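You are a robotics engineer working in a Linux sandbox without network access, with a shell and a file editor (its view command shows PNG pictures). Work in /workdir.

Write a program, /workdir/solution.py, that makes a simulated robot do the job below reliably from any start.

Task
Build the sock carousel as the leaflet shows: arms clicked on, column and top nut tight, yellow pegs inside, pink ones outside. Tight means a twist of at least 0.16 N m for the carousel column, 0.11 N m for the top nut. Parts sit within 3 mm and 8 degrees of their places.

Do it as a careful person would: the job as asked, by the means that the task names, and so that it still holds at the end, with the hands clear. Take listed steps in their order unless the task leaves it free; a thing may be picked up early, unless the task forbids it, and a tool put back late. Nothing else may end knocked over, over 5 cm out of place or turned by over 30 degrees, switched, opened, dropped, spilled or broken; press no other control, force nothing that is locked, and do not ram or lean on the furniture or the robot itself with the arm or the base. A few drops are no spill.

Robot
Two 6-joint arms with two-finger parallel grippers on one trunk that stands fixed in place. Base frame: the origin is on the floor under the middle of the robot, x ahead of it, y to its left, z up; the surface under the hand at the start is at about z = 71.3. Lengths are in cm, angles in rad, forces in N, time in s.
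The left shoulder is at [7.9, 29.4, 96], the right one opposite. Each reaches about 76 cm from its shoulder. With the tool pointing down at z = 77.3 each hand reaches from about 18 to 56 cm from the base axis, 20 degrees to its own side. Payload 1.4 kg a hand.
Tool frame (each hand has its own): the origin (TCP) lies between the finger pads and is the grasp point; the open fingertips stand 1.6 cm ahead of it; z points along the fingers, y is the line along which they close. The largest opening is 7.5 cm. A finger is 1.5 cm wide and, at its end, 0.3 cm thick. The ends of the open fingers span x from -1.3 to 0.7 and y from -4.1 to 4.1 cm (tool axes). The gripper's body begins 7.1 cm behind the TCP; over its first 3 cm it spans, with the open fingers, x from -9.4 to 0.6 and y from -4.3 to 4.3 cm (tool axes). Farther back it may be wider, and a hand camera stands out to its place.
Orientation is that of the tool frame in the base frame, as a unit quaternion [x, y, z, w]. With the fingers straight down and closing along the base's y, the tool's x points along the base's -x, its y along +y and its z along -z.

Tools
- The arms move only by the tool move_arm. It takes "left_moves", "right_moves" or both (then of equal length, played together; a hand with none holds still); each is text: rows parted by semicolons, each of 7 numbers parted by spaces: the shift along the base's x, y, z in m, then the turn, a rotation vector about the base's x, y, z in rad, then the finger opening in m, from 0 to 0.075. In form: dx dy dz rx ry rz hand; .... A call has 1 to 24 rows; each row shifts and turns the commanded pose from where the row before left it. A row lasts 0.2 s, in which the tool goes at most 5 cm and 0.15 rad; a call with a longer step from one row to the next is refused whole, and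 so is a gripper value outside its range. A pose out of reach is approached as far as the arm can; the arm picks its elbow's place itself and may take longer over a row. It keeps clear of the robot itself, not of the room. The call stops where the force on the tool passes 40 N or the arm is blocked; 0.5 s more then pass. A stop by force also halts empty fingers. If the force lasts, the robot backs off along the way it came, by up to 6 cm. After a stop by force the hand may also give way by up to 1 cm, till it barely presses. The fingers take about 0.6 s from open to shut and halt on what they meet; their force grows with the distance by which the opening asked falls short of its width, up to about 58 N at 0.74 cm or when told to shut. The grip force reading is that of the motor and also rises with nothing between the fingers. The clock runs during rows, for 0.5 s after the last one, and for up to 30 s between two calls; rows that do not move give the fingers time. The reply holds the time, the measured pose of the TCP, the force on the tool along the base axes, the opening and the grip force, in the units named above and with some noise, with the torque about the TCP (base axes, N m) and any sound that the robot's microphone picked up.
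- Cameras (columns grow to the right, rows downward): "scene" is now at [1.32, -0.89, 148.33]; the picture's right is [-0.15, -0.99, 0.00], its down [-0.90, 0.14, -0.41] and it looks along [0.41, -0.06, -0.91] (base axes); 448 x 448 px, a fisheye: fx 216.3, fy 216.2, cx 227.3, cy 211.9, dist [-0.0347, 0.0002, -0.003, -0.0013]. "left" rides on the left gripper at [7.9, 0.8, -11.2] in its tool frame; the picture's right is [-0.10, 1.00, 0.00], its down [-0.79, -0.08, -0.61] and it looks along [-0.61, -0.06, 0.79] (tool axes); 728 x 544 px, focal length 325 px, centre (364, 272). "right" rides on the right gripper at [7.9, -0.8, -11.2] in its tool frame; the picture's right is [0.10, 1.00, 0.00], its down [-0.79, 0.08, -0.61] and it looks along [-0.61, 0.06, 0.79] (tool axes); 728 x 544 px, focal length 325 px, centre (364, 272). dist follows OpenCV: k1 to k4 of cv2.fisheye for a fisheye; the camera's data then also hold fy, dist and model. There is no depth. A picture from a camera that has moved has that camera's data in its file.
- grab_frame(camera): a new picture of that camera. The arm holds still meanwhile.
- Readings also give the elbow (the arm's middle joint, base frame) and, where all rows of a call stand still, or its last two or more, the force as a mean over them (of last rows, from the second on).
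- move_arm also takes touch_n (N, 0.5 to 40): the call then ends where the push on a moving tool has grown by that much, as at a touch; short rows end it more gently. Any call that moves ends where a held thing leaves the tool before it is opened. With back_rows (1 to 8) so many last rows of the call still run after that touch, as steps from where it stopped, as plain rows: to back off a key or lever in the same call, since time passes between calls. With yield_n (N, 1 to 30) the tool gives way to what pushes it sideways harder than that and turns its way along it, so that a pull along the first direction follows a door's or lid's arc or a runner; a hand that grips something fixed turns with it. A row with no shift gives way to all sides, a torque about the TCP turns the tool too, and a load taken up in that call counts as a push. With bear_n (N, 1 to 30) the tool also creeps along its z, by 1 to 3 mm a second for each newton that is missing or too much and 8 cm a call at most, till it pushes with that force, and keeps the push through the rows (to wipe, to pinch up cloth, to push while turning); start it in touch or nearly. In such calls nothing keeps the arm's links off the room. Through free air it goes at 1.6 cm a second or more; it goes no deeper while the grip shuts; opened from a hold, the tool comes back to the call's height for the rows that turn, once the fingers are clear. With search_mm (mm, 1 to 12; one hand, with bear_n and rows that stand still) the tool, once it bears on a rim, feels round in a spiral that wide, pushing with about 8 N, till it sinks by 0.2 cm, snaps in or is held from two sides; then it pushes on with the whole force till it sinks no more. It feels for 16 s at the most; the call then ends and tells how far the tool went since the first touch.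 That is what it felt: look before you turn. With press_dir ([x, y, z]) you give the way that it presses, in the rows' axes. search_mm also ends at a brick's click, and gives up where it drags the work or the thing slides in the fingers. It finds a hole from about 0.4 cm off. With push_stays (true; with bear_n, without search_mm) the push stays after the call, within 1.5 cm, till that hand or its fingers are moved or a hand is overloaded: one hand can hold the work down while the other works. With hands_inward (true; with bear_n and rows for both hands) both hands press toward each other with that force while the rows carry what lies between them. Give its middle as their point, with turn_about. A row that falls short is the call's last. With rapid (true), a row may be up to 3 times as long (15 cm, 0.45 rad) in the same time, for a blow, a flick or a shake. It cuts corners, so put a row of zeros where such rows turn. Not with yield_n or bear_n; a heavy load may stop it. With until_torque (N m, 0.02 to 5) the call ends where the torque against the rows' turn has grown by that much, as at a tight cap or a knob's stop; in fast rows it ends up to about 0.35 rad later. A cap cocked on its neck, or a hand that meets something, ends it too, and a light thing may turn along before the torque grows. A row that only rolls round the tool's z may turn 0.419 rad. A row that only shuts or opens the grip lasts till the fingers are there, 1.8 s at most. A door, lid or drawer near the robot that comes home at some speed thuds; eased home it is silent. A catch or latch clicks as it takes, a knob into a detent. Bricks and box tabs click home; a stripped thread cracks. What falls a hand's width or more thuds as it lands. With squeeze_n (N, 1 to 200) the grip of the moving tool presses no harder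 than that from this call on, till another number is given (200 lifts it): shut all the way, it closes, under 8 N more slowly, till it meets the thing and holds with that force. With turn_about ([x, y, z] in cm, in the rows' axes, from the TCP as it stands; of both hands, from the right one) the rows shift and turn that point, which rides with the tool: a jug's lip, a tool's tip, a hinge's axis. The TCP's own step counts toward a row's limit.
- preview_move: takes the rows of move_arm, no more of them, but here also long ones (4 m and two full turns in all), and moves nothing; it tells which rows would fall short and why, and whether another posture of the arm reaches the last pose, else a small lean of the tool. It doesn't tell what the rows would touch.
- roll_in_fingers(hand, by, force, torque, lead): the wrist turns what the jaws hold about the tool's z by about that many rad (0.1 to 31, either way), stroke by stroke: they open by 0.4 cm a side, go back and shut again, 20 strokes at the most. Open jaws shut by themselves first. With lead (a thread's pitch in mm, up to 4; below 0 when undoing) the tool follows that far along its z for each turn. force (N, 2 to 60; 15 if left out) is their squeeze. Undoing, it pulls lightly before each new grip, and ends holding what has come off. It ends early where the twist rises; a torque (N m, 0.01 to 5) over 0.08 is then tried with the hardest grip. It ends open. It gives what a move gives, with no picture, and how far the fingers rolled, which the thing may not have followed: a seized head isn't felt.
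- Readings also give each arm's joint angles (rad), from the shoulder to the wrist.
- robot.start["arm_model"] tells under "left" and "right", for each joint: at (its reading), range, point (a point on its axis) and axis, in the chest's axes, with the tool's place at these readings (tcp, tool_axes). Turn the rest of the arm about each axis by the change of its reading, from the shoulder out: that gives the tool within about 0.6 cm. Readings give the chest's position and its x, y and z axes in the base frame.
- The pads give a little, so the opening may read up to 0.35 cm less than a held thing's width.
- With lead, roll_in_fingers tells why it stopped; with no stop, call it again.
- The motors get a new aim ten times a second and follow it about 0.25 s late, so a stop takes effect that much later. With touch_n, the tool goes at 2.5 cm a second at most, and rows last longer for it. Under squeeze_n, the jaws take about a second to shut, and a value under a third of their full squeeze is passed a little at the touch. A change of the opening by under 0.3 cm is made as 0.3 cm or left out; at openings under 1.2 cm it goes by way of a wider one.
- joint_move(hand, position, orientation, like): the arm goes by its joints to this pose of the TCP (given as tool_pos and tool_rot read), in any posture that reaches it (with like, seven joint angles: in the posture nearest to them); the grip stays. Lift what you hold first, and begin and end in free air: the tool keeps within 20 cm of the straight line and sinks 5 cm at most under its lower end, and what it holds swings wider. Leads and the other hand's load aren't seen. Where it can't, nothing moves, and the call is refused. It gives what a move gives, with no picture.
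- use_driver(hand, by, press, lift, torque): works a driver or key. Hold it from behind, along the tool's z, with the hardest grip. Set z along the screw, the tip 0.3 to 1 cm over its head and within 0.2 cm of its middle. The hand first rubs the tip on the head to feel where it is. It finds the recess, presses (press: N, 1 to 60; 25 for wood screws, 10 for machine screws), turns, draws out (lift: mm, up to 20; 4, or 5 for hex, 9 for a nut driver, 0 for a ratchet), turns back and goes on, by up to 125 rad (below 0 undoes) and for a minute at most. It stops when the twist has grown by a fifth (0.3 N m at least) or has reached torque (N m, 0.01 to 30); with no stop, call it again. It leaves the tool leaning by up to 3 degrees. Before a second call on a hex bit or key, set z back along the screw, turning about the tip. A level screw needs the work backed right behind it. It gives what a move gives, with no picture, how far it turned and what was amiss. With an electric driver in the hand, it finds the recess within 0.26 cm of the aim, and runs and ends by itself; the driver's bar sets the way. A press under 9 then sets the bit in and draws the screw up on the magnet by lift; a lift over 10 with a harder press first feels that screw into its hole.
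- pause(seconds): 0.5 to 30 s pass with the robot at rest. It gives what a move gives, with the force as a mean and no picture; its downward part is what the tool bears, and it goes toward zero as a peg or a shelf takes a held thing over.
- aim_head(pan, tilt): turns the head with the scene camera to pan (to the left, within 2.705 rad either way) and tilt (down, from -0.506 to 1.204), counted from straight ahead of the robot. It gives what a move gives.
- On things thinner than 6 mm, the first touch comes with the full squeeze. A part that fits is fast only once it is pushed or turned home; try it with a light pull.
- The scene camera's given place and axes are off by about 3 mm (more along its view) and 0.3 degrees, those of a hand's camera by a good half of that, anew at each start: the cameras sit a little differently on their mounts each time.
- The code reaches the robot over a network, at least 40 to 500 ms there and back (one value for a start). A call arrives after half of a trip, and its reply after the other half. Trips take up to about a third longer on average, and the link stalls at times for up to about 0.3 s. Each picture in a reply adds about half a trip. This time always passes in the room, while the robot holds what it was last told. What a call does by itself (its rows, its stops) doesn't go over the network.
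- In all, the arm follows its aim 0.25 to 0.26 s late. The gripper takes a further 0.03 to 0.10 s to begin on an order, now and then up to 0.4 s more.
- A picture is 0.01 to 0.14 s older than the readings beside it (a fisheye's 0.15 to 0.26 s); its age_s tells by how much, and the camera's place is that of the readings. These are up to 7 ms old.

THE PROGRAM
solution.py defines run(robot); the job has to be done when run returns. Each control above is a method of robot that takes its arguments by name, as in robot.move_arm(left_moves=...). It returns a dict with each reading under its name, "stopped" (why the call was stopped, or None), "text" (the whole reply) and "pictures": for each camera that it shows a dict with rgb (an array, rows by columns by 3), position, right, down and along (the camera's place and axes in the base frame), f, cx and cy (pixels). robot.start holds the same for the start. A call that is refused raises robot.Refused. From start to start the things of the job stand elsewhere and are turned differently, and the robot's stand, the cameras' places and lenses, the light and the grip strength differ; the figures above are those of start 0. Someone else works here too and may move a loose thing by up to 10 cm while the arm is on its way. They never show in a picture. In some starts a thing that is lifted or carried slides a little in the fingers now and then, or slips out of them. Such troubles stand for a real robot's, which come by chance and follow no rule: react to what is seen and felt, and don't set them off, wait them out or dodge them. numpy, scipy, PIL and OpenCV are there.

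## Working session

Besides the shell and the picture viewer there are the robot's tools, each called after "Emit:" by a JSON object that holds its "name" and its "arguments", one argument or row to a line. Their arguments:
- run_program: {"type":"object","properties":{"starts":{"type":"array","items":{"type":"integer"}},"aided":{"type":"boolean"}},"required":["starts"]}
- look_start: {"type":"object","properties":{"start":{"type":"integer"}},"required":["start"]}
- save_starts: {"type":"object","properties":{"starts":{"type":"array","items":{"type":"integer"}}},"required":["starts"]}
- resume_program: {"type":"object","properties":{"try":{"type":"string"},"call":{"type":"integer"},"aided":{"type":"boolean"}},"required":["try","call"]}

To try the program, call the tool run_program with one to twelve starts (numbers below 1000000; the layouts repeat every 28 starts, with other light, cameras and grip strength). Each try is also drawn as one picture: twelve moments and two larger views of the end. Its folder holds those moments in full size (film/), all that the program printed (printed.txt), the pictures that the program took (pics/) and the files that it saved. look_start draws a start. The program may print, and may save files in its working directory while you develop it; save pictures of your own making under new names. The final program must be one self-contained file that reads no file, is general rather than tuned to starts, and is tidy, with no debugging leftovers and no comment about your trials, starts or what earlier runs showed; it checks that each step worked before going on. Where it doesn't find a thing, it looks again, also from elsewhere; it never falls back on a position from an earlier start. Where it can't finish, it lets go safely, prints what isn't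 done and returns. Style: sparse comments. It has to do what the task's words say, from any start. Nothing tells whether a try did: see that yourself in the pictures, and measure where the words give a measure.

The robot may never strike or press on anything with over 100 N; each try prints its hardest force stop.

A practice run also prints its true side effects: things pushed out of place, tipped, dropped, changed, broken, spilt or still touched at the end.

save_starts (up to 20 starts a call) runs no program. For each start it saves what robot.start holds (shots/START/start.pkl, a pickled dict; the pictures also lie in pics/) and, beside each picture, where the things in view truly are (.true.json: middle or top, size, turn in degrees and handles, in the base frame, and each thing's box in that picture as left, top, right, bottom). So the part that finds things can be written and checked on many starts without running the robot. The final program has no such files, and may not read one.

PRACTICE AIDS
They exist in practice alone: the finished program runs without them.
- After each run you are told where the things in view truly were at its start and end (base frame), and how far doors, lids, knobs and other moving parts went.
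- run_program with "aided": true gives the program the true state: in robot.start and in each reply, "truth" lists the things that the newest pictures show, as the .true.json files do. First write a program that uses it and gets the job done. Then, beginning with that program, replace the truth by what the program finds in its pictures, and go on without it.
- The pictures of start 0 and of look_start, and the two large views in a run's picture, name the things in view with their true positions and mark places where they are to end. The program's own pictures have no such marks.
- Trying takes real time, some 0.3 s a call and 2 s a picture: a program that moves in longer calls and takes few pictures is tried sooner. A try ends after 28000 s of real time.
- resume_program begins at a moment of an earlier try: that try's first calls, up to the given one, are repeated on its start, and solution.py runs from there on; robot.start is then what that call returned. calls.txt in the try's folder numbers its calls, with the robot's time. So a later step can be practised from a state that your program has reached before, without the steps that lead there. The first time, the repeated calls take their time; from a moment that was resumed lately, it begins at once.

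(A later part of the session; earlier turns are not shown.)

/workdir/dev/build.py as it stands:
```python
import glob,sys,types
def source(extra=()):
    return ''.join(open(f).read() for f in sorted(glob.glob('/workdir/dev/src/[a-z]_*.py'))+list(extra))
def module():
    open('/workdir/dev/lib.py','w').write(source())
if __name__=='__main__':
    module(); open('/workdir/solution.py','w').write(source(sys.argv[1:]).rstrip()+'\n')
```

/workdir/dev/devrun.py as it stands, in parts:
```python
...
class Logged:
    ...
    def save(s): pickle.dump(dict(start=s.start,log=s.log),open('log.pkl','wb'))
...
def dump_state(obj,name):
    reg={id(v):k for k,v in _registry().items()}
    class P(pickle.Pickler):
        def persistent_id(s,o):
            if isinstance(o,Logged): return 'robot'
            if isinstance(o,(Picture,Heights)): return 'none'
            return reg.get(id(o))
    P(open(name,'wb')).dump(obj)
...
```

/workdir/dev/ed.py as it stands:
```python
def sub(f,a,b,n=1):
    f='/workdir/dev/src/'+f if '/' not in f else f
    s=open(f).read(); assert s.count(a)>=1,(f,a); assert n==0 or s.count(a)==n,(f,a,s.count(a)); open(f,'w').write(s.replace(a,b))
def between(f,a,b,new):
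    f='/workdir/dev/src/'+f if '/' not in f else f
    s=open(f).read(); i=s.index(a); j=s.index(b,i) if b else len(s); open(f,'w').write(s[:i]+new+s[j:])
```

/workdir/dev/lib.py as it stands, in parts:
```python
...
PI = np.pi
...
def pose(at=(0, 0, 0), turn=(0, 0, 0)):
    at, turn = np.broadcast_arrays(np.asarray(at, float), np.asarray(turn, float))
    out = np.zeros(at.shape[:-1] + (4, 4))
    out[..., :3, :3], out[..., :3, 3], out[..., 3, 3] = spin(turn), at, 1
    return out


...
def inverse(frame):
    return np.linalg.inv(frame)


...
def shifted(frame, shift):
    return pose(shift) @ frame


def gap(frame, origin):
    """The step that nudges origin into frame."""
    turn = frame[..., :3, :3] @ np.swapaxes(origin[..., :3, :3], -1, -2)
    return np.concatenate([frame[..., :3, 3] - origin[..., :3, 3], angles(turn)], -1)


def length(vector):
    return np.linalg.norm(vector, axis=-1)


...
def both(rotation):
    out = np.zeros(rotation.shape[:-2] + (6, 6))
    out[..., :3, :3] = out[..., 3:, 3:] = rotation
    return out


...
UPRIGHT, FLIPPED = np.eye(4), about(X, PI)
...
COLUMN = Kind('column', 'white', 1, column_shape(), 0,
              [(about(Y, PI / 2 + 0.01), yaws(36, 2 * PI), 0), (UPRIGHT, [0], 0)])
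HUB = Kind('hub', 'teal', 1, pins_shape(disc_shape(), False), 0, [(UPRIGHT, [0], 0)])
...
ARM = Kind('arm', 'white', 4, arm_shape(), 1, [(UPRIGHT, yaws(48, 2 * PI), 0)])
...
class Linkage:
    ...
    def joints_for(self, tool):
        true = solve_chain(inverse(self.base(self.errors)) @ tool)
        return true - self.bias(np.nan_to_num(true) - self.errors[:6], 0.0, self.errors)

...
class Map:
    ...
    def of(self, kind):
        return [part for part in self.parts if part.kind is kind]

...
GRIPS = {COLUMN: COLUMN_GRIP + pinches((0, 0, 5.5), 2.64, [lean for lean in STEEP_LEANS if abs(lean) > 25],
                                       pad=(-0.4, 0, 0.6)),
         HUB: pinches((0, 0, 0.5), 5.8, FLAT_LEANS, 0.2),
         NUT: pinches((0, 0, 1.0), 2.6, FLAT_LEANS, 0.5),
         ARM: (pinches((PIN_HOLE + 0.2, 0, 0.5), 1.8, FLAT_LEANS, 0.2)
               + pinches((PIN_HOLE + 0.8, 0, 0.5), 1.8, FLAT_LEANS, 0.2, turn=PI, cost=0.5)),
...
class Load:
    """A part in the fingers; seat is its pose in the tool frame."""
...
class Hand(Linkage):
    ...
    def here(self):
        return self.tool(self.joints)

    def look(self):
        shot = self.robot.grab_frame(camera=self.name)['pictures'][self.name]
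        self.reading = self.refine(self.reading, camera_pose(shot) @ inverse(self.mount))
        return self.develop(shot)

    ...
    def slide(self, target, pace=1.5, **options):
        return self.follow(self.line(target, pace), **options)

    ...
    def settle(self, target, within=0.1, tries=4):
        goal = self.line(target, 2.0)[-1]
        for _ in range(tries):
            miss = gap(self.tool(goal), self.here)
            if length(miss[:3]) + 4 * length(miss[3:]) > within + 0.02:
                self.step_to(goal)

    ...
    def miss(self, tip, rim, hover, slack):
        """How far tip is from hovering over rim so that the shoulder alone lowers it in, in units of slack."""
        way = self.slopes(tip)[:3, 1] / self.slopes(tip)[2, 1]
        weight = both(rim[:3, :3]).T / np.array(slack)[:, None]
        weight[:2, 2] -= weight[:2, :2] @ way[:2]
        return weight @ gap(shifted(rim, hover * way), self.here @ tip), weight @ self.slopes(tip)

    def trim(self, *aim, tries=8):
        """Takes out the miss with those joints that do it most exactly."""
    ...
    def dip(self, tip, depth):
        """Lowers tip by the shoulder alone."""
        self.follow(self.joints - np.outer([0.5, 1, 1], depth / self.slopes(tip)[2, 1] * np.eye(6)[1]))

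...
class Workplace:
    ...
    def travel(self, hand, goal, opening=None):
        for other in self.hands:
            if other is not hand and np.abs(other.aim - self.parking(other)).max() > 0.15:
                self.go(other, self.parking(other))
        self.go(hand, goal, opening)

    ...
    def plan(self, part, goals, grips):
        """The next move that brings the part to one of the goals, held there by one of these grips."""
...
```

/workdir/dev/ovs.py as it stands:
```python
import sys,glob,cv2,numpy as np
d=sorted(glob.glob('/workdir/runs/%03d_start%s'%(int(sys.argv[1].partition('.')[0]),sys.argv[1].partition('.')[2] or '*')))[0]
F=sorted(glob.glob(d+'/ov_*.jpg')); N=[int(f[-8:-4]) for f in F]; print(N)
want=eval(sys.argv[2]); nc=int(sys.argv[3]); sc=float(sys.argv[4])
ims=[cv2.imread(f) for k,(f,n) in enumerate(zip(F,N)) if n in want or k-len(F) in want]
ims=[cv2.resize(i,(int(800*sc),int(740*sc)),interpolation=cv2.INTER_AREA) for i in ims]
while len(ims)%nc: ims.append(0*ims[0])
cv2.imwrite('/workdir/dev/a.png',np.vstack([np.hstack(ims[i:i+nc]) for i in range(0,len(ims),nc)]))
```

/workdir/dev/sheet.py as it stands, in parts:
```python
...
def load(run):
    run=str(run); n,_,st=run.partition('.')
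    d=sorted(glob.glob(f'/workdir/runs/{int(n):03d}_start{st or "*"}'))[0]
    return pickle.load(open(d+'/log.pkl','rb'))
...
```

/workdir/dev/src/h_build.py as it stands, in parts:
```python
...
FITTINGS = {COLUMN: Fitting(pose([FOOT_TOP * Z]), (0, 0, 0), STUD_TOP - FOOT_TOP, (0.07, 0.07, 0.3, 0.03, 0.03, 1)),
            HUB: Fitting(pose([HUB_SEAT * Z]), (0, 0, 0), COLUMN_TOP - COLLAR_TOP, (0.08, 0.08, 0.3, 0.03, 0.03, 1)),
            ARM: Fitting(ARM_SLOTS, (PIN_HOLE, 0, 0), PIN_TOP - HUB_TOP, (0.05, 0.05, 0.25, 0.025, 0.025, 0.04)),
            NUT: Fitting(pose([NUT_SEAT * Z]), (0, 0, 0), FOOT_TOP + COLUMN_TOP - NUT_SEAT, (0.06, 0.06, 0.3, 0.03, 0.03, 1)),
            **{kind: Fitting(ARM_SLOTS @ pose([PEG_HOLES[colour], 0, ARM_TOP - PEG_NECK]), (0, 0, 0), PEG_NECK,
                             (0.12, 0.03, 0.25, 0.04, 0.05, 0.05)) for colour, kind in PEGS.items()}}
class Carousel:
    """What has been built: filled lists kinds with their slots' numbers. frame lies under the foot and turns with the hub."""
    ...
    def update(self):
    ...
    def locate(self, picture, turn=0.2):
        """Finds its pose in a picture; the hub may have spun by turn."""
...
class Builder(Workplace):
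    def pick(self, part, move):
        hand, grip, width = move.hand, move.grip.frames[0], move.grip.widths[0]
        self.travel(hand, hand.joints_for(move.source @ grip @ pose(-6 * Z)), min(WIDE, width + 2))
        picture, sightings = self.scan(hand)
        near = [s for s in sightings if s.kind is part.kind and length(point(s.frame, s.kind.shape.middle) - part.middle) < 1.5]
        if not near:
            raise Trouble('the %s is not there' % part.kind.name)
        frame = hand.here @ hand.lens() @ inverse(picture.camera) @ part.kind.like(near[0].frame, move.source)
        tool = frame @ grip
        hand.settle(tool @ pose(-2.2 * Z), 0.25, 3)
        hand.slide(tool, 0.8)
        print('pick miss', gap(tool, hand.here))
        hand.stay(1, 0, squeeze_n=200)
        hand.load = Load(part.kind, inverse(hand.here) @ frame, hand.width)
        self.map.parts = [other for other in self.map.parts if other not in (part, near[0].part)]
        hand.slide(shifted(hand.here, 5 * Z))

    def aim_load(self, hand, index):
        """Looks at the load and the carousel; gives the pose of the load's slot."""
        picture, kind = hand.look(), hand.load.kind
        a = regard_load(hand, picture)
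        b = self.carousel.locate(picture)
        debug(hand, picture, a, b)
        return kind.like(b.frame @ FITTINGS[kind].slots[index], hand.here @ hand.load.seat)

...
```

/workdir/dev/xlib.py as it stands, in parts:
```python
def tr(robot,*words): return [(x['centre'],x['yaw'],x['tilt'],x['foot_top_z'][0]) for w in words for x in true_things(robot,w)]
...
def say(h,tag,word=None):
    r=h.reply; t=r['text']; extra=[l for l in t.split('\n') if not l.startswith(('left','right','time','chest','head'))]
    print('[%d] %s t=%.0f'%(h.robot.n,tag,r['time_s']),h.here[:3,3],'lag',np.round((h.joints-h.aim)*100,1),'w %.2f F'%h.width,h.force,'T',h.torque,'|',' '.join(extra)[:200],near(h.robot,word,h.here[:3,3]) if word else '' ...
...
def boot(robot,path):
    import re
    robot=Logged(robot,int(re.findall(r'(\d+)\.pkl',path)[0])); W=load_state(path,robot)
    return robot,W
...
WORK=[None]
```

View /workdir/dev/a.png

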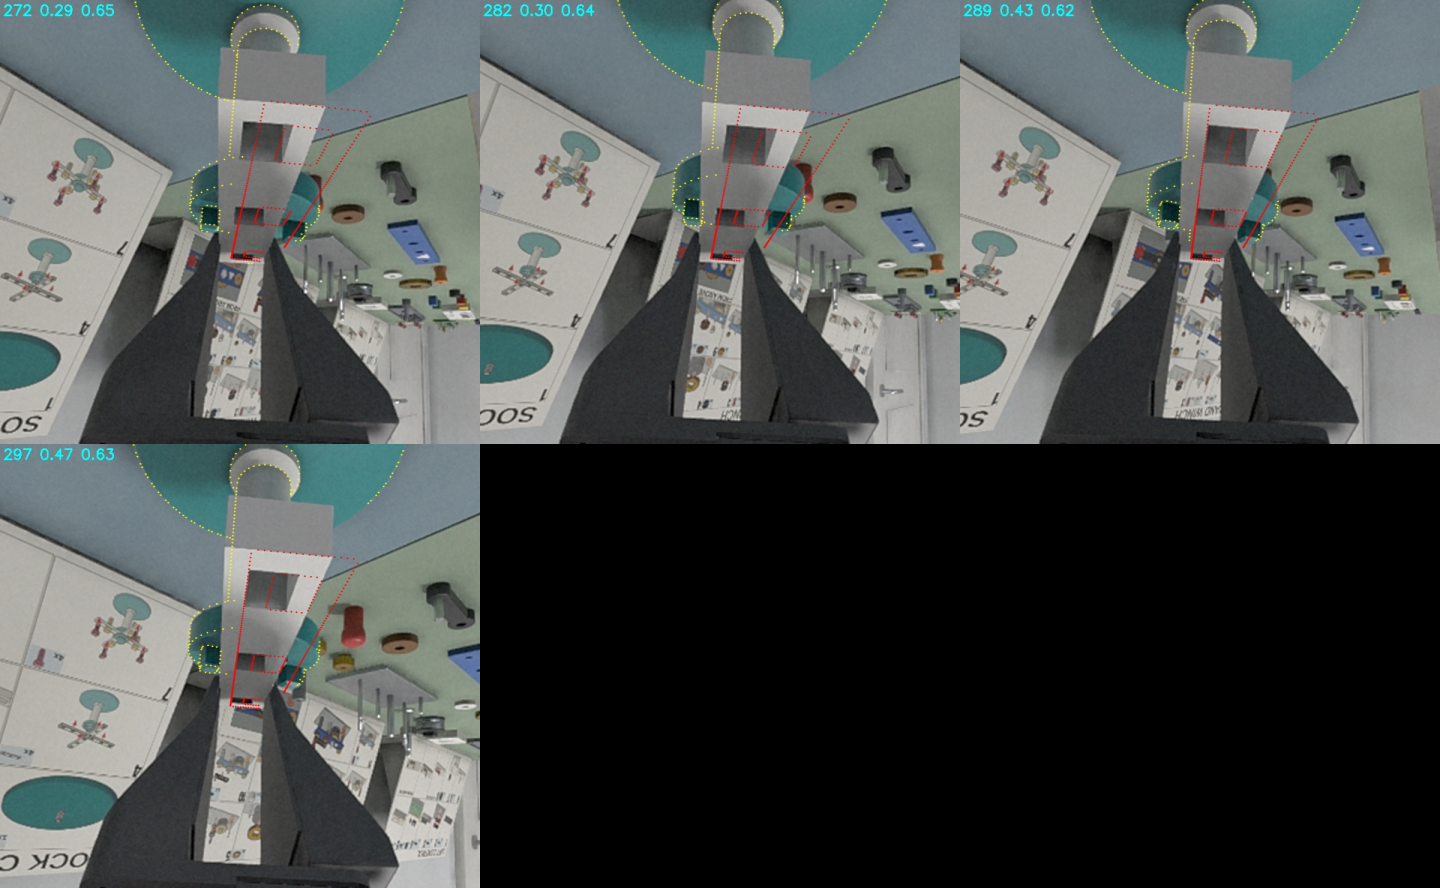

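```bash
cd /workdir/dev; cat > /tmp/e1.py <<'EOF'
import sys; sys.path.insert(0,'/workdir/dev')
from ed import *
sub('h_build.py',"""        hand.load = Load(part.kind, inverse(hand.here) @ frame, hand.width)
""","""        step = gap(inverse(hand.here) @ tool, UPRIGHT) * [1, 0, 1, 0, 1, 0]
        hand.load = Load(part.kind, pose(step[:3], step[3:]) @ inverse(grip), hand.width)
""")
EOF
python3 /tmp/e1.py; cat > x9.py <<'EOF'
def run(robot):
    robot,W=boot(robot,'/workdir/runs/023_start1/state_260.pkl')
    try:
        WORK[0]=W; h=W.hands[1]; W.carousel=C=Carousel(W.carousel.frame); C.filled=[(COLUMN,0),(HUB,0)]; C.update()
        C.locate(h.look(),PI/4)
        part=min(W.map.of(ARM),key=lambda p:length(p.middle-[36,-13,74])); F=FITTINGS[ARM]
        goals=shifted(C.frame@F.slots,0.3*Z)
        G=GRIPS[ARM]; G=G[(np.abs(G.leans)<0.4)&(G.costs<0.4)]
        m=W.plan(part,goals,G); h=m.hand; idx=int(length(goals[:,:3,3]-m.target[:3,3]).argmin()); print(m.cost,h.name,m.grip.leans,m.grip.costs,m.final,idx)
        W.pick(part,m); say(h,'lifted','arm')
        W.travel(h,h.joints_for(shifted(m.target,(F.entry+2)*Z)@inverse(h.load.seat)))
        slot=W.aim_load(h,idx); W.idx=idx; W.slot=slot; print(h.joints)
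        dump_state(W,'state_%d.pkl'%robot.n)
        lip=pose(F.lip); tip=h.load.seat@lip; rim=shifted(slot,F.entry*Z)@lip
        for off in [(0,0),(0.1,0),(-0.1,0),(0,0.1),(0,-0.1),(0.2,0),(-0.2,0),(0,0.2),(0,-0.2),(0.1,0.1),(-0.1,-0.1),(0.05,0),(-0.05,0),(0,0)]:
            h.settle(shifted(rim,0.6*Z)@inverse(tip),0.3,1); slot=W.aim_load(h,idx); tip=h.load.seat@lip; rim=shifted(slot,F.entry*Z)@lip
            h.trim(tip,rim@pose([*off,0]),0.4,(0.06,0.06,0.3,0.04,0.04,0.06),tries=3)
            slot=W.aim_load(h,idx); tip=h.load.seat@lip; rim=shifted(slot,F.entry*Z)@lip
            pre=-h.miss(tip,rim,0.4,(0.1,0.1,0.1,0.0175,0.0175,0.0175))[0]
            h.dip(tip,(h.here@tip)[2,3]-rim[2,3]+0.8); g=both(rim[:3,:3]).T@gap(h.here@tip,rim)*10; f=h.force
            slot=W.aim_load(h,idx); tip=h.load.seat@lip; rim=shifted(slot,F.entry*Z)@lip
            print('PECK',off,'pre',pre,'read',g[:3],'seen',(both(rim[:3,:3]).T@gap(h.here@tip,rim)*10)[:3],f,tr(robot,'hub'),h.reply.get('heard'))
            if h.reply.get('heard'): break
            h.slide(shifted(rim,0.8*Z)@inverse(tip),0.5)
    except Exception: traceback.print_exc(file=sys.stdout)
    robot.save()
EOF
cd ..; python3 dev/build.py dev/devrun.py dev/xlib.py dev/x9.py
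```

```text
(no output)
```

Emit:
{"name": "resume_program", "arguments": {
  "try": "023_start1",
  "call": 260,
  "aided": true
}}

```text
start 1: the program ran to its end; ended at 526 s after 122 calls; force stops 0; side effects: cr arm2 is still touched; picture: runs/027_start1/film.png
truly, at the start (base frame, cm): weighted carousel foot middle [37.8, 6.1, 75.8], turned -91.0 degrees; carousel hub middle [48.3, -24.1, 75.1], turned -125.0 degrees; carousel arm middle [23.7, -17.2, 74.5], turned -106.0 degrees; carousel arm middle [30.4, -15.8, 74.5], turned -90.0 degrees; carousel arm middle [36.0, -13.1, 74.5], turned -89.0 degrees; carousel arm middle [46.2, -9.7, 74.5], turned -100.0 degrees; yellow sock peg middle [44.6, -32.5, 76.6], turned 139.0 degrees; yellow sock peg middle [20.9, -27.7, 76.6], turned 162.0 degrees; yellow sock peg middle [41.3, -15.9, 76.6], turned 88.0 degrees; yellow sock peg middle [38.8, -22.3, 76.6], turned 23.0 degrees; pink sock peg middle [32.1, -8.1, 76.6], turned 170.0 degrees; pink sock peg middle [41.5, -10.3, 76.6], turned 174.0 degrees; pink sock peg middle [47.9, -37.4, 76.6], turned -103.0 degrees; carousel column middle [26.3, -3.3, 75.6], turned -171.0 degrees; top nut middle [63.9, -34.8, 75.0], turned -179.0 degrees; peg block middle [32.5, -29.5, 75.2], turned -90.0 degrees
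truly, at the end (base frame, cm): weighted carousel foot middle [37.8, 6.3, 75.8], turned -99.0 degrees; carousel hub middle [37.7, 6.3, 85.8], turned -165.0 degrees; carousel arm middle [23.7, -17.2, 74.5], turned -106.0 degrees; carousel arm middle [30.4, -15.8, 74.5], turned -90.0 degrees; carousel arm middle [39.4, 0.6, 88.1], turned -74.0 degrees; carousel arm middle [46.2, -9.7, 74.5], turned -100.0 degrees; yellow sock peg middle [20.9, -27.7, 76.6], turned 162.0 degrees; pink sock peg middle [32.1, -8.1, 76.6], turned 170.0 degrees; pink sock peg middle [24.1, -41.3, 76.6], turned -158.0 degrees; pink sock peg middle [41.5, -10.3, 76.6], turned 174.0 degrees; carousel column middle [37.8, 6.3, 82.1], turned 79.0 degrees; carousel leaflet middle [64.5, -4.4, 87.3], turned -88.0 degrees; crank arm middle [36.5, 28.3, 75.4], turned -90.0 degrees; axle cap middle [54.5, 22.5, 74.7], turned 90.0 degrees; brake disc middle [43.0, 33.0, 74.5], turned -90.0 degrees; thumb nut middle [50.0, 33.5, 74.7], turned 90.0 degrees
18  0.02  0.84] dz -0.04 relerr [-0.05  0.02  0.18]
   [343] met 0.94/39 0.78/229 seat [-4.18  0.01  0.81] dz -0.16 relerr [ 0.01 -0.02  0.2 ]
PECK (0, -0.2) pre [ 0.16 -2.24  1.46 -1.22 -0.32 -2.84] read [-0.17 -1.92 -5.33] seen [-0.03  0.32 -4.31] [0.7 0.5 0.7] [([37.8, 6.3, 85.9], -153.0, 3, 84.6)] None
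   [346] met 0.90/38 0.69/168 seat [-4.19  0.01  0.82] dz -0.09 relerr [-0.  -0.   0.1]
   [350] met 0.95/37 0.74/167 seat [-4.19  0.02  0.81] dz -0.12 relerr [ 0.01 -0.    0.11]
   [352] met 0.91/38 0.84/227 seat [-4.19  0.02  0.82] dz -0.17 relerr [0.04 0.02 0.19]
PECK (0.1, 0.1) pre [ 0.59  0.99  0.76 -0.58 -0.33  0.07] read [-0.68 -0.62 -5.4 ] seen [-0.22  0.17 -5.22] [-5.  -4.6  1.3] [([37.8, 6.3, 85.9], -157.0, 3, 84.6)] None
   [355] met 0.94/38 0.76/165 seat [-4.2   0.01  0.83] dz -0.09 relerr [ 0.03 -0.06  0.07]
   [357] met 0.97/38 0.79/219 seat [-4.2   0.01  0.82] dz -0.11 relerr [ 0.03 -0.05  0.17]
   [359] met 0.97/38 0.81/218 seat [-4.21  0.01  0.83] dz -0.19 relerr [0.04 0.06 0.18]
PECK (-0.1, -0.1) pre [-1.57 -1.53 -1.42 -0.77 -0.03 -0.26] read [-2.8  -1.12  1.16] seen [-2.51 -0.94  1.84] [-1.7 -2.4  4.1] [([37.8, 6.3, 85.8], -156.0, 0, 84.7)] None
   [362] met 0.91/38 0.70/167 seat [-4.2   0.01  0.82] dz -0.03 relerr [ 0.02 -0.03  0.15]
   [365] met 0.94/38 0.78/221 seat [-4.21  0.02  0.85] dz -0.13 relerr [-0.01 -0.05  0.07]
   [367] met 0.97/38 0.83/229 seat [-4.22  0.01  0.84] dz -0.13 relerr [-0.04 -0.05  0.09]
PECK (0.05, 0) pre [ 0.5  -0.15 -0.77 -0.2  -0.58 -0.23] read [ 0.06 -0.59 -5.6 ] seen [-0.02 -0.14 -5.72] [0.4 0.9 2.1] [([37.8, 6.3, 85.8], -157.0, 2, 84.6)] None
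   [370] met 0.94/38 0.74/167 seat [-4.21  0.02  0.83] dz -0.14 relerr [-0.02 -0.01  0.1 ]
   [371] met 0.95/38 0.73/167 seat [-4.21  0.01  0.83] dz -0.12 relerr [-0.02 -0.01  0.08]
   [373] met 0.97/38 0.81/225 seat [-4.21  0.02  0.84] dz -0.15 relerr [-0.01 -0.04  0.08]
PECK (-0.05, 0) pre [-0.52 -0.51  0.73  0.    0.12  1.37] read [ 0.52 -0.38 -6.21] seen [ 0.11  0.1  -5.96] [-1.6 -2.2  2.9] [([37.8, 6.3, 85.8], -161.0, 2, 84.7)] None
   [376] met 0.97/38 0.73/167 seat [-4.22  0.01  0.83] dz -0.06 relerr [-0.01  0.03  0.09]
   [379] met 0.95/38 0.76/165 seat [-4.21  0.01  0.82] dz -0.11 relerr [0.01 0.05 0.14]
   [381] met 0.95/38 0.79/227 seat [-4.2   0.01  0.81] dz -0.14 relerr [-0.02  0.02  0.16]
PECK (0, 0) pre [-0.68  0.16 -0.32 -1.08  0.1  -1.3 ] read [-1.06 -1.07 -5.78] seen [-0.16  0.05 -5.5 ] [-3.6 -3.5  1.1] [([37.8, 6.3, 85.9], -165.0, 3, 84.7)] None
```

```bash
cd /workdir; dev/p 250 7; dev/p 250 | grep PECK; python3 dev/ovs.py 27 "[-1,-2]" 2 0.9
```

```text
/workdir/runs/027_start1 state_270.pkl
4.811581001021434 right [-0.26] [0.03] True 3
pick miss [ 0.26  0.02  0.03  0.   -0.01  0.  ]
[268] lifted t=412 [36.83 -9.06 81.26] lag [-0.8  3.   0.1 -1.2 -0.8 -0.9] w 1.73 F [ 0.3  0.  -2. ] T [0.03 0.   0.02] |  [([36.5, -12.9, 79.7], -89.0, 1, 79.2)]
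   [270] met 0.92/38 0.73/177 seat [-4.21  0.01  0.86] dz -0.09 relerr [-0.04 -0.07  0.12]
[ 0.62  0.95  0.77  1.45 -0.3   1.44]
   [272] met 0.97/37 0.82/224 seat [-4.19  0.01  0.85] dz -0.04 relerr [-0.03 -0.04  0.08]
   [274] met 0.97/37 0.76/220 seat [-4.19  0.01  0.84] dz -0.04 relerr [-0.08 -0.02  0.15]
PECK (0, 0) pre [-0.37 -0.54 -0.99  0.09  0.49 -1.59] read [-0.5  -2.87 -6.57] seen [-0.19 -0.61 -5.73] [-6.3 -4.   0.9] [([37.8, 6.3, 85.8], -140.0, 1, 84.7)] None
PECK (0.1, 0) pre [ 1.16 -0.04  0.77 -0.47 -0.28 -2.7 ] read [0.18 0.32 0.84] seen [0.14 0.9  1.05] [-1.  -1.7  2.9] [([37.8, 6.2, 85.8], -139.0, 0, 84.7)] None
PECK (-0.1, 0) pre [-0.67  0.45 -1.23 -0.79  0.38 -1.09] read [-1.22 -0.42 -5.82] seen [-0.44 -0.37 -5.28] [-2.8 -2.7  2.3] [([37.8, 6.3, 85.8], -142.0, 2, 84.7)] None
PECK (0, 0.1) pre [-1.26 -0.26  0.19 -0.21  0.34 -1.9 ] read [-1.91  0.43  0.17] seen [-1.03  0.72  1.75] [-3.6 -4.2  2.4] [([37.8, 6.3, 85.8], -139.0, 0, 84.7)] None
PECK (0, -0.1) pre [ 0.01 -1.21 -1.03  0.32  0.03  0.86] read [-0.58 -1.65 -6.52] seen [-0.3  -0.54 -5.49] [-0.9 -2.1  2. ] [([37.8, 6.3, 85.8], -140.0, 1, 84.7)] None
PECK (0.2, 0) pre [ 1.94  0.94  1.43 -1.81 -0.96  0.7 ] read [1.87 1.01 2.1 ] seen [1.85 1.24 2.32] [-5.7 -4.3  4.1] [([37.7, 6.3, 85.8], -145.0, 0, 84.7)] None
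PECK (-0.2, 0) pre [-2.36  0.45  0.1  -0.24  0.96 -0.84] read [-2.67  0.23  0.92] seen [-2.83  0.82  2.28] [-1.6 -2.1  3.9] [([37.7, 6.3, 85.8], -145.0, 0, 84.7)] None
PECK (0, 0.2) pre [-0.67  2.61 -1.74  0.35  0.09 -0.43] read [-1.16  3.05  1.51] seen [-1.08  3.14  2.31] [-1.7 -2.3  3.1] [([37.7, 6.3, 85.8], -145.0, 0, 84.7)] None
PECK (0, -0.2) pre [ 0.16 -2.24  1.46 -1.22 -0.32 -2.84] read [-0.17 -1.92 -5.33] seen [-0.03  0.32 -4.31] [0.7 0.5 0.7] [([37.8, 6.3, 85.9], -153.0, 3, 84.6)] None
PECK (0.1, 0.1) pre [ 0.59  0.99  0.76 -0.58 -0.33  0.07] read [-0.68 -0.62 -5.4 ] seen [-0.22  0.17 -5.22] [-5.  -4.6  1.3] [([37.8, 6.3, 85.9], -157.0, 3, 84.6)] None
PECK (-0.1, -0.1) pre [-1.57 -1.53 -1.42 -0.77 -0.03 -0.26] read [-2.8  -1.12  1.16] seen [-2.51 -0.94  1.84] [-1.7 -2.4  4.1] [([37.8, 6.3, 85.8], -156.0, 0, 84.7)] None
PECK (0.05, 0) pre [ 0.5  -0.15 -0.77 -0.2  -0.58 -0.23] read [ 0.06 -0.59 -5.6 ] seen [-0.02 -0.14 -5.72] [0.4 0.9 2.1] [([37.8, 6.3, 85.8], -157.0, 2, 84.6)] None
PECK (-0.05, 0) pre [-0.52 -0.51  0.73  0.    0.12  1.37] read [ 0.52 -0.38 -6.21] seen [ 0.11  0.1  -5.96] [-1.6 -2.2  2.9] [([37.8, 6.3, 85.8], -161.0, 2, 84.7)] None
PECK (0, 0) pre [-0.68  0.16 -0.32 -1.08  0.1  -1.3 ] read [-1.06 -1.07 -5.78] seen [-0.16  0.05 -5.5 ] [-3.6 -3.5  1.1] [([37.8, 6.3, 85.9], -165.0, 3, 84.7)] None
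[270, 272, 274, 276, 279, 283, 285, 287, 291, 293, 295, 299, 301, 304, 306, 308, 311, 315, 317, 320, 323, 325, 328, 332, 334, 337, 341, 343, 346, 350, 352, 355, 357, 359, 362, 365, 367, 370, 371, 373, 376, 379, 381]
```

View /workdir/dev/a.png

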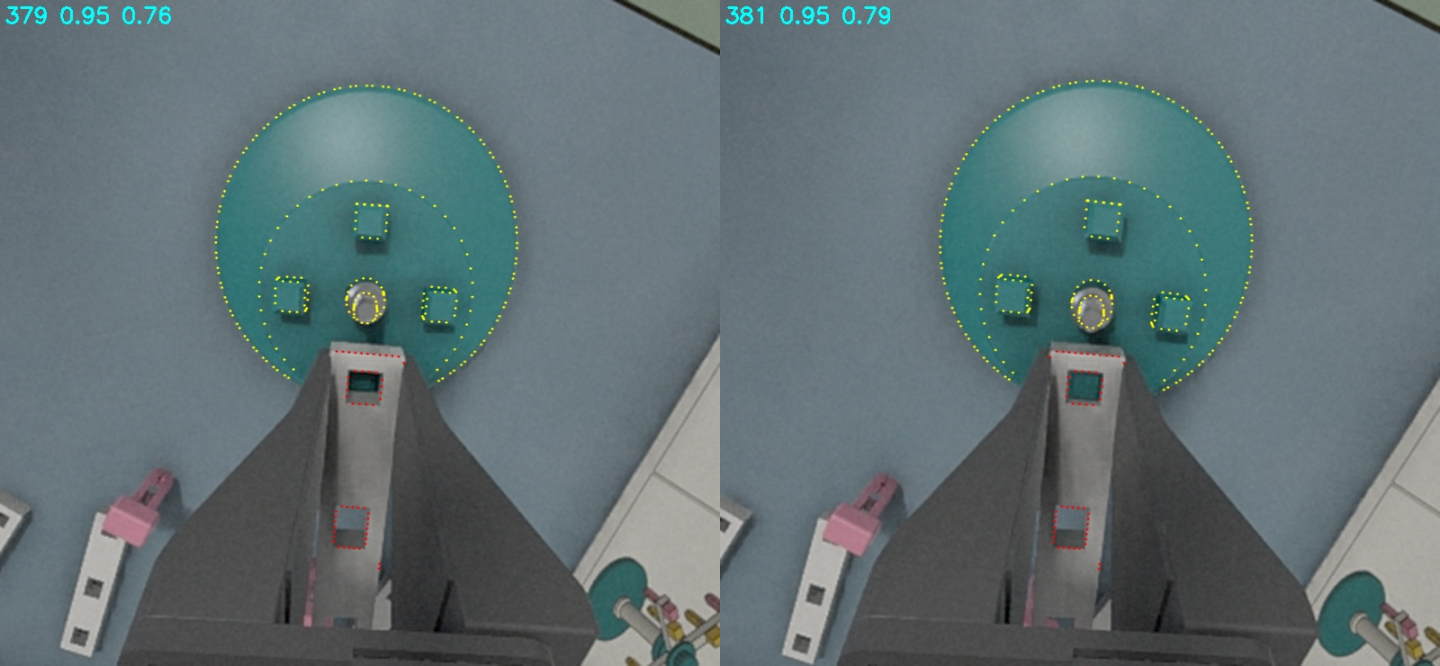

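```bash
cd /workdir; cat dev/x5.py; for r in 018 019; do echo == $r; cut -c1-220 runs/${r}_start1/printed.txt | tail -32; done; cut -c1-200 runs/020_start1/printed.txt | head -30
```

```text
def run(robot):
    robot,W=boot(robot,'/workdir/runs/015_start1/state_152.pkl')
    try:
        h=W.h; h.leads=np.array([-FRICTION,FRICTION]); h.slide(shifted(h.here,4*Z)); h.anchor(); print((h.joints-h.aim)*100)
        R=[]
        def rec(tag): R.append(np.r_[h.aim,h.joints,h.reply['time_s'],tag])
        for k in range(6):
            for d in [1]*14+[0]*3+[-1]*14+[0]*3:
                h.send((h.aim+d*np.eye(6)[k]*FRICTION[k]/4)[None]); rec(k)
        pickle.dump(np.array(R),open('out.pkl','wb'))
    except Exception: traceback.print_exc(file=sys.stdout)
    robot.save()
== 018
[155] at t=227.6 tcp [37.79  6.1  83.98] lag [-0.25 -1.92 -1.02  1.46  0.08 -0.96] w 5.30 F [0.1 0.7 2.7] T [0.02, 0.03, 0.04] | None 
[156] roll 1.86 t=297.0 tcp [37.83  5.03 81.41] lag [-24.05   2.26   2.47  -0.55  -1.09 330.28] w 7.45 F [ 2.54 -1.75  0.26] T [0.01, -0.05, -0.06] | None fingers rolled: 4.276 strokes: 5
[([37.8, 6.1, 82.4], -152.0, 76.5), ([37.8, 6.1, 75.8], -92.0, 74.0)] 53.494624614715576
[157] roll 1.86 t=300.8 tcp [37.09  5.26 81.6 ] lag [-24.66   2.36   1.42   3.51  -0.44 330.  ] w 3.65 F [-0.14  0.48 -0.18] T [0.0, 0.01, -0.02] | the grip shut on nothing fingers rolled: 0.0 strokes: 0 stopped: the gri
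[([37.8, 6.1, 82.4], -149.0, 76.5), ([37.8, 6.1, 75.8], -92.0, 74.0)] 56.41147422790527
[158] roll 1.85 t=303.0 tcp [36.    5.28 81.47] lag [-25.3    1.59   2.9    5.04   2.36 329.23] w 0.00 F [-1.17 -0.72  1.35] T [0.02, -0.07, 0.0] | the jaws are shut, and hold nothing fingers rolled: 0.0 strokes: 0 stopp
[([38.0, 6.2, 82.4], -132.0, 76.5), ([37.9, 6.2, 75.8], -93.0, 74.0)] 58.37445878982544
[159] roll 1.85 t=305.1 tcp [36.    5.28 81.47] lag [-25.3    1.59   2.9    5.04   2.36 329.23] w 0.00 F [-1.05 -1.89  0.61] T [0.05, -0.07, 0.05] | the jaws are shut, and hold nothing fingers rolled: 0.0 strokes: 0 stop
[([38.0, 6.2, 82.4], -132.0, 76.5), ([37.9, 6.2, 75.8], -93.0, 74.0)] 60.19924879074097
== 019
[156] at t=228.4 tcp [37.63  6.23 83.96] lag [-0.58 -2.38 -0.23  1.32  0.14  0.44] w 5.30 F [0.5 0.4 1.5] T [-0.01, 0.05, -0.04] | None 
0 lag5 -0.059 -0.018 [38.19  6.05 83.62] w 2.95 F [ 3.33 -1.67  0.65] T [-0.18 -0.11  0.03] None [([37.8, 6.1, 82.5], -118.0, 76.5), ([37.8, 6.1, 75.8], -91.0, 74.0)] 8
1 lag5 -0.061 -0.017 [38.22  6.07 83.38] w 2.95 F [ 4.17 -1.9   0.29] T [-0.15 -0.02  0.08] None [([37.8, 6.1, 82.4], 37.0, 76.5), ([37.8, 6.1, 75.8], -91.0, 74.0)] 17
2 lag5 -0.065 -0.021 [38.27  6.13 83.47] w 2.98 F [ 3.33 -2.25  0.54] T [-0.19 -0.11  0.03] None [([37.8, 6.1, 82.3], -169.0, 76.4), ([37.8, 6.1, 75.8], -91.0, 74.0)] 27
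3 lag5 -0.056 -0.013 [38.27  6.19 83.34] w 2.95 F [ 2.83 -1.69 -0.3 ] T [-0.12 -0.12  0.09] None [([37.8, 6.1, 82.2], -14.0, 76.3), ([37.8, 6.1, 75.8], -91.0, 74.0)] 36
4 lag5 -0.056 -0.016 [38.2   6.07 83.14] w 2.95 F [ 3.85 -2.37  0.06] T [-0.13 -0.03  0.06] None [([37.8, 6.1, 82.2], 140.0, 76.2), ([37.8, 6.1, 75.8], -91.0, 74.0)] 46
5 lag5 -0.074 -0.033 [38.82  6.71 82.91] w 2.9 F [ 5.07 -1.81  0.1 ] T [-0.06 -0.01  0.25] None [([37.8, 6.1, 82.1], 86.0, 76.2), ([37.8, 6.1, 75.8], -92.0, 74.0)] 55
[173] end t=287.6 tcp [38.82  6.71 82.91] lag [ 1.36  2.07 -0.38 -3.27 -2.26 -3.31] w 2.90 F [ 5.07 -1.81  0.1 ] T [-0.06, -0.01, 0.25] | None 
55.606462240219116
push 0 25 20.6
  lag5 -0.033 [37.91  5.95 83.48] F [-5.6  3.3 -0.4] T [-0.05 -0.07  0.25] [([37.8, 6.1, 82.1], 86.0, 0, 76.2), ([37.8, 6.1, 75.8], -92.0, 0, 74.0)] []
  lag5 -0.044 [37.99  6.04 83.47] F [-5.1  1.7  0.2] T [ 0.12 -0.01  0.26] [([37.8, 6.1, 82.2], 86.0, 0, 76.2), ([37.8, 6.1, 75.8], -92.0, 0, 74.0)] []
  lag5 -0.049 [37.99  6.   83.49] F [-5.3  2.7 -0.3] T [ 0.02 -0.01  0.43] [([37.8, 6.1, 82.2], 86.0, 0, 76.2), ([37.8, 6.1, 75.8], -92.0, 0, 74.0)] []
  lag5 -0.054 [38.    6.01 83.49] F [-5.   2.2 -0.7] T [0.05 0.04 0.43] [([37.8, 6.1, 82.2], 86.0, 0, 76.2), ([37.8, 6.1, 75.8], -92.0, 0, 74.0)] []
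  lag5 -0.059 [38.06  6.04 83.48] F [-5.3  3.5 -1. ] T [-0.04  0.02  0.5 ] [([37.8, 6.1, 82.1], 86.0, 0, 76.2), ([37.8, 6.1, 75.8], -93.0, 0, 74.0)] []
  lag5 -0.054 [38.08  6.07 83.49] F [-3.4  1.5 -0.2] T [0.07 0.08 0.5 ] [([37.8, 6.1, 82.1], 86.0, 0, 76.2), ([37.8, 6.1, 75.8], -93.0, 0, 74.0)] []
push 0 200 54.8
  lag5 -0.035 [37.93  5.97 83.51] F [-5.   1.6 -0.8] T [0.23 0.01 0.26] [([37.8, 6.1, 82.2], 86.0, 0, 76.2), ([37.8, 6.1, 75.8], -93.0, 0, 74.0)] []
  lag5 -0.056 [37.99  6.07 83.52] F [-6.   2.6 -0.2] T [ 0.17 -0.2   0.53] [([37.8, 6.1, 82.1], 86.0, 0, 76.2), ([37.8, 6.1, 75.8], -93.0, 0, 74.0)] []
  lag5 -0.055 [37.91  6.08 83.51] F [-5.4  2.3  0.3] T [ 0.32 -0.05  0.46] [([37.7, 6.2, 82.1], 84.0, 0, 76.2), ([37.7, 6.2, 75.8], -95.0, 0, 74.0)] []
  lag5 -0.043 [37.95  6.23 83.54] F [-4.7  3.9 -0.3] T [-0.26 -0.13  0.37] [([37.8, 6.3, 82.2], 82.0, 0, 76.2), ([37.8, 6.3, 75.8], -97.0, 0, 74.0)] []
  lag5 -0.046 [38.    6.24 83.58] F [-0.7 -0.3 -3. ] T [0.27 0.2  0.35] [([37.8, 6.3, 82.2], 80.0, 0, 76.2), ([37.8, 6.3, 75.8], -98.0, 0, 74.0)] []
  lag5 -0.055 [37.95  6.21 83.53] F [-5.8  3.8  0.1] T [-0.04 -0.03  0.47] [([37.8, 6.3, 82.1], 79.0, 0, 76.2), ([37.8, 6.3, 75.8], -99.0, 0, 74.0)] []
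push 10 200 53.9
  lag5 -0.033 [37.88  6.21 83.53] F [-2.6  2.6 10.8] T [ 0.04 -0.2   0.4 ] [([37.8, 6.3, 82.1], 79.0, 0, 76.2), ([37.8, 6.3, 75.8], -99.0, 0, 74.0)] []
  lag5 -0.057 [37.87  6.18 83.53] F [-4.5  3.1 11.8] T [ 0.04 -0.18  0.58] [([37.8, 6.3, 82.1], 79.0, 0, 76.2), ([37.8, 6.3, 75.8], -99.0, 0, 74.0)] []
  lag5 -0.066 [37.89  6.2  83.52] F [-4.7  3.9 12.4] T [-0.04 -0.17  0.7 ] [([37.8, 6.3, 82.1], 79.0, 0, 76.2), ([37.8, 6.3, 75.8], -99.0, 0, 74.0)] []
  lag5 -0.076 [37.93  6.21 83.52] F [-5.7  2.4 12.1] T [-0.08 -0.14  0.7 ] [([37.8, 6.3, 82.1], 79.0, 0, 76.2), ([37.8, 6.3, 75.8], -99.0, 0, 74.0)] []
  lag5 -0.074 [37.94  6.23 83.5 ] F [-5.6  2.9 11. ] T [-0.09 -0.13  0.73] [([37.8, 6.3, 82.1], 79.0, 0, 76.2), ([37.8, 6.3, 75.8], -99.0, 0, 74.0)] []
  lag5 -0.079 [37.94  6.23 83.57] F [ 2.3 -1.6  8.4] T [0.2  0.17 0.64] [([37.8, 6.3, 82.1], 79.0, 0, 76.2), ([37.8, 6.3, 75.8], -99.0, 0, 74.0)] []
push 25 200 54.1
  lag5 -0.030 [37.77  6.27 83.11] F [-1.7  1.8 28.5] T [-0.1  -0.38  0.39] [([37.8, 6.3, 82.1], 79.0, 0, 76.2), ([37.8, 6.3, 75.8], -99.0, 0, 74.0)] []
  lag5 -0.055 [37.85  6.2  83.34] F [ 1.4 -1.4 23.2] T [0.17 0.02 0.48] [([37.8, 6.3, 82.1], 79.0, 0, 76.2), ([37.8, 6.3, 75.8], -99.0, 0, 74.0)] []
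  lag5 -0.077 [37.87  6.23 83.33] F [-1.7  0.  21.3] T [ 0.01 -0.15  0.78] [([37.8, 6.3, 82.1], 79.0, 0, 76.2), ([37.8, 6.3, 75.8], -99.0, 0, 74.0)] []
  lag5 -0.055 [37.81  6.23 83.15] F [-1.9  2.6 27.8] T [ 0.06 -0.28  0.48] [([37.8, 6.3, 82.1], 79.0, 0, 76.2), ([37.8, 6.3, 75.8], -99.0, 0, 74.0)] []
  lag5 -0.068 [37.91  6.25 83.21] F [ 1.5 -1.4 22.5] T [0.12 0.01 0.6 ] [([37.8, 6.3, 82.1], 79.0, 0, 76.2), ([37.8, 6.3, 75.8], -99.0, 0, 74.0)] []
  lag5 -0.077 [37.88  6.27 83.19] F [-1.9  0.6 21.9] T [ 0.1  -0.02  0.68] [([37.8, 6.3, 82.1], 79.0, 0, 76.2), ([37.8, 6.3, 75.8], -99.0, 0, 74.0)] []
```

```bash
cd /workdir; tail -24 runs/019_start1/solution.py
```

```text
        h.slide([0,0,-1.6],1.0,touch_n=5); say(h,'touch',word=word)
        h.stay(1,m.grip.widths[0]+2); say(h,'open',word=word)
        W.map.parts.append(Part(part.kind,m.target,rest=m.target))
        h.slide(-7*h.here[:3,2]); pic,S=W.scan(h); say(h,'back',word=word)
        part=min(W.map.of(part.kind),key=lambda p:length(p.frame[:3,3]-m.target[:3,3]))
def run(robot):
    robot,W=boot(robot,'/workdir/runs/015_start1/state_152.pkl')
    try:
        h=W.h; h.leads=np.array([-FRICTION,FRICTION]); h.anchor(); foot=W.map.of(FOOT)[0]; t0=time.time()
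        f=heading(foot.frame[:3,3]-h.shoulder[:3,3]); z=2.6+7.0+0.8-0.4
        def T(roll): return tool_pose(point(foot.frame,z*Z),f,0,0)@about(Z,roll)
        h.slide(shifted(T(-1.8),2*Z),opening=5.2); h.settle(shifted(T(-1.8),2*Z),0.3,2); h.slide(T(-1.8)); say(h,'at')
        for k in range(24):
            ok=h.follow(h.joints_for(T(np.linspace(-1.8,1.8,16)[1:])),push=2,opening=0,squeeze_n=15,rapid=True); a=(h.joints-h.aim)[5]
            h.stay(1)
            print(k,'lag5 %.3f %.3f'%(a,(h.joints-h.aim)[5]),h.here[:3,3],'w',h.width,'F',h.force,'T',h.torque,h.reply['stopped'],[(x['centre'],x['yaw'],x['foot_top_z'][0]) for x in true_things(robot,'column')+true_things(robot,'foot')],int(time.time()-t0))
            if not ok or abs(true_things(robot,'foot')[0]['yaw']+91)>20 or h.torque[2]>0.2:
                say(h,'end'); break
            z=true_things(robot,'column')[0]['foot_top_z'][0]-74+7.4
            h.follow(h.joints_for(T(np.linspace(1.8,-1.8,16)[1:])),opening=5.5,rapid=True)
        print(time.time()-t0); h.look()
        dump_state(W,'state_%d.pkl'%robot.n)
    except Exception: traceback.print_exc(file=sys.stdout)
    robot.save()
```

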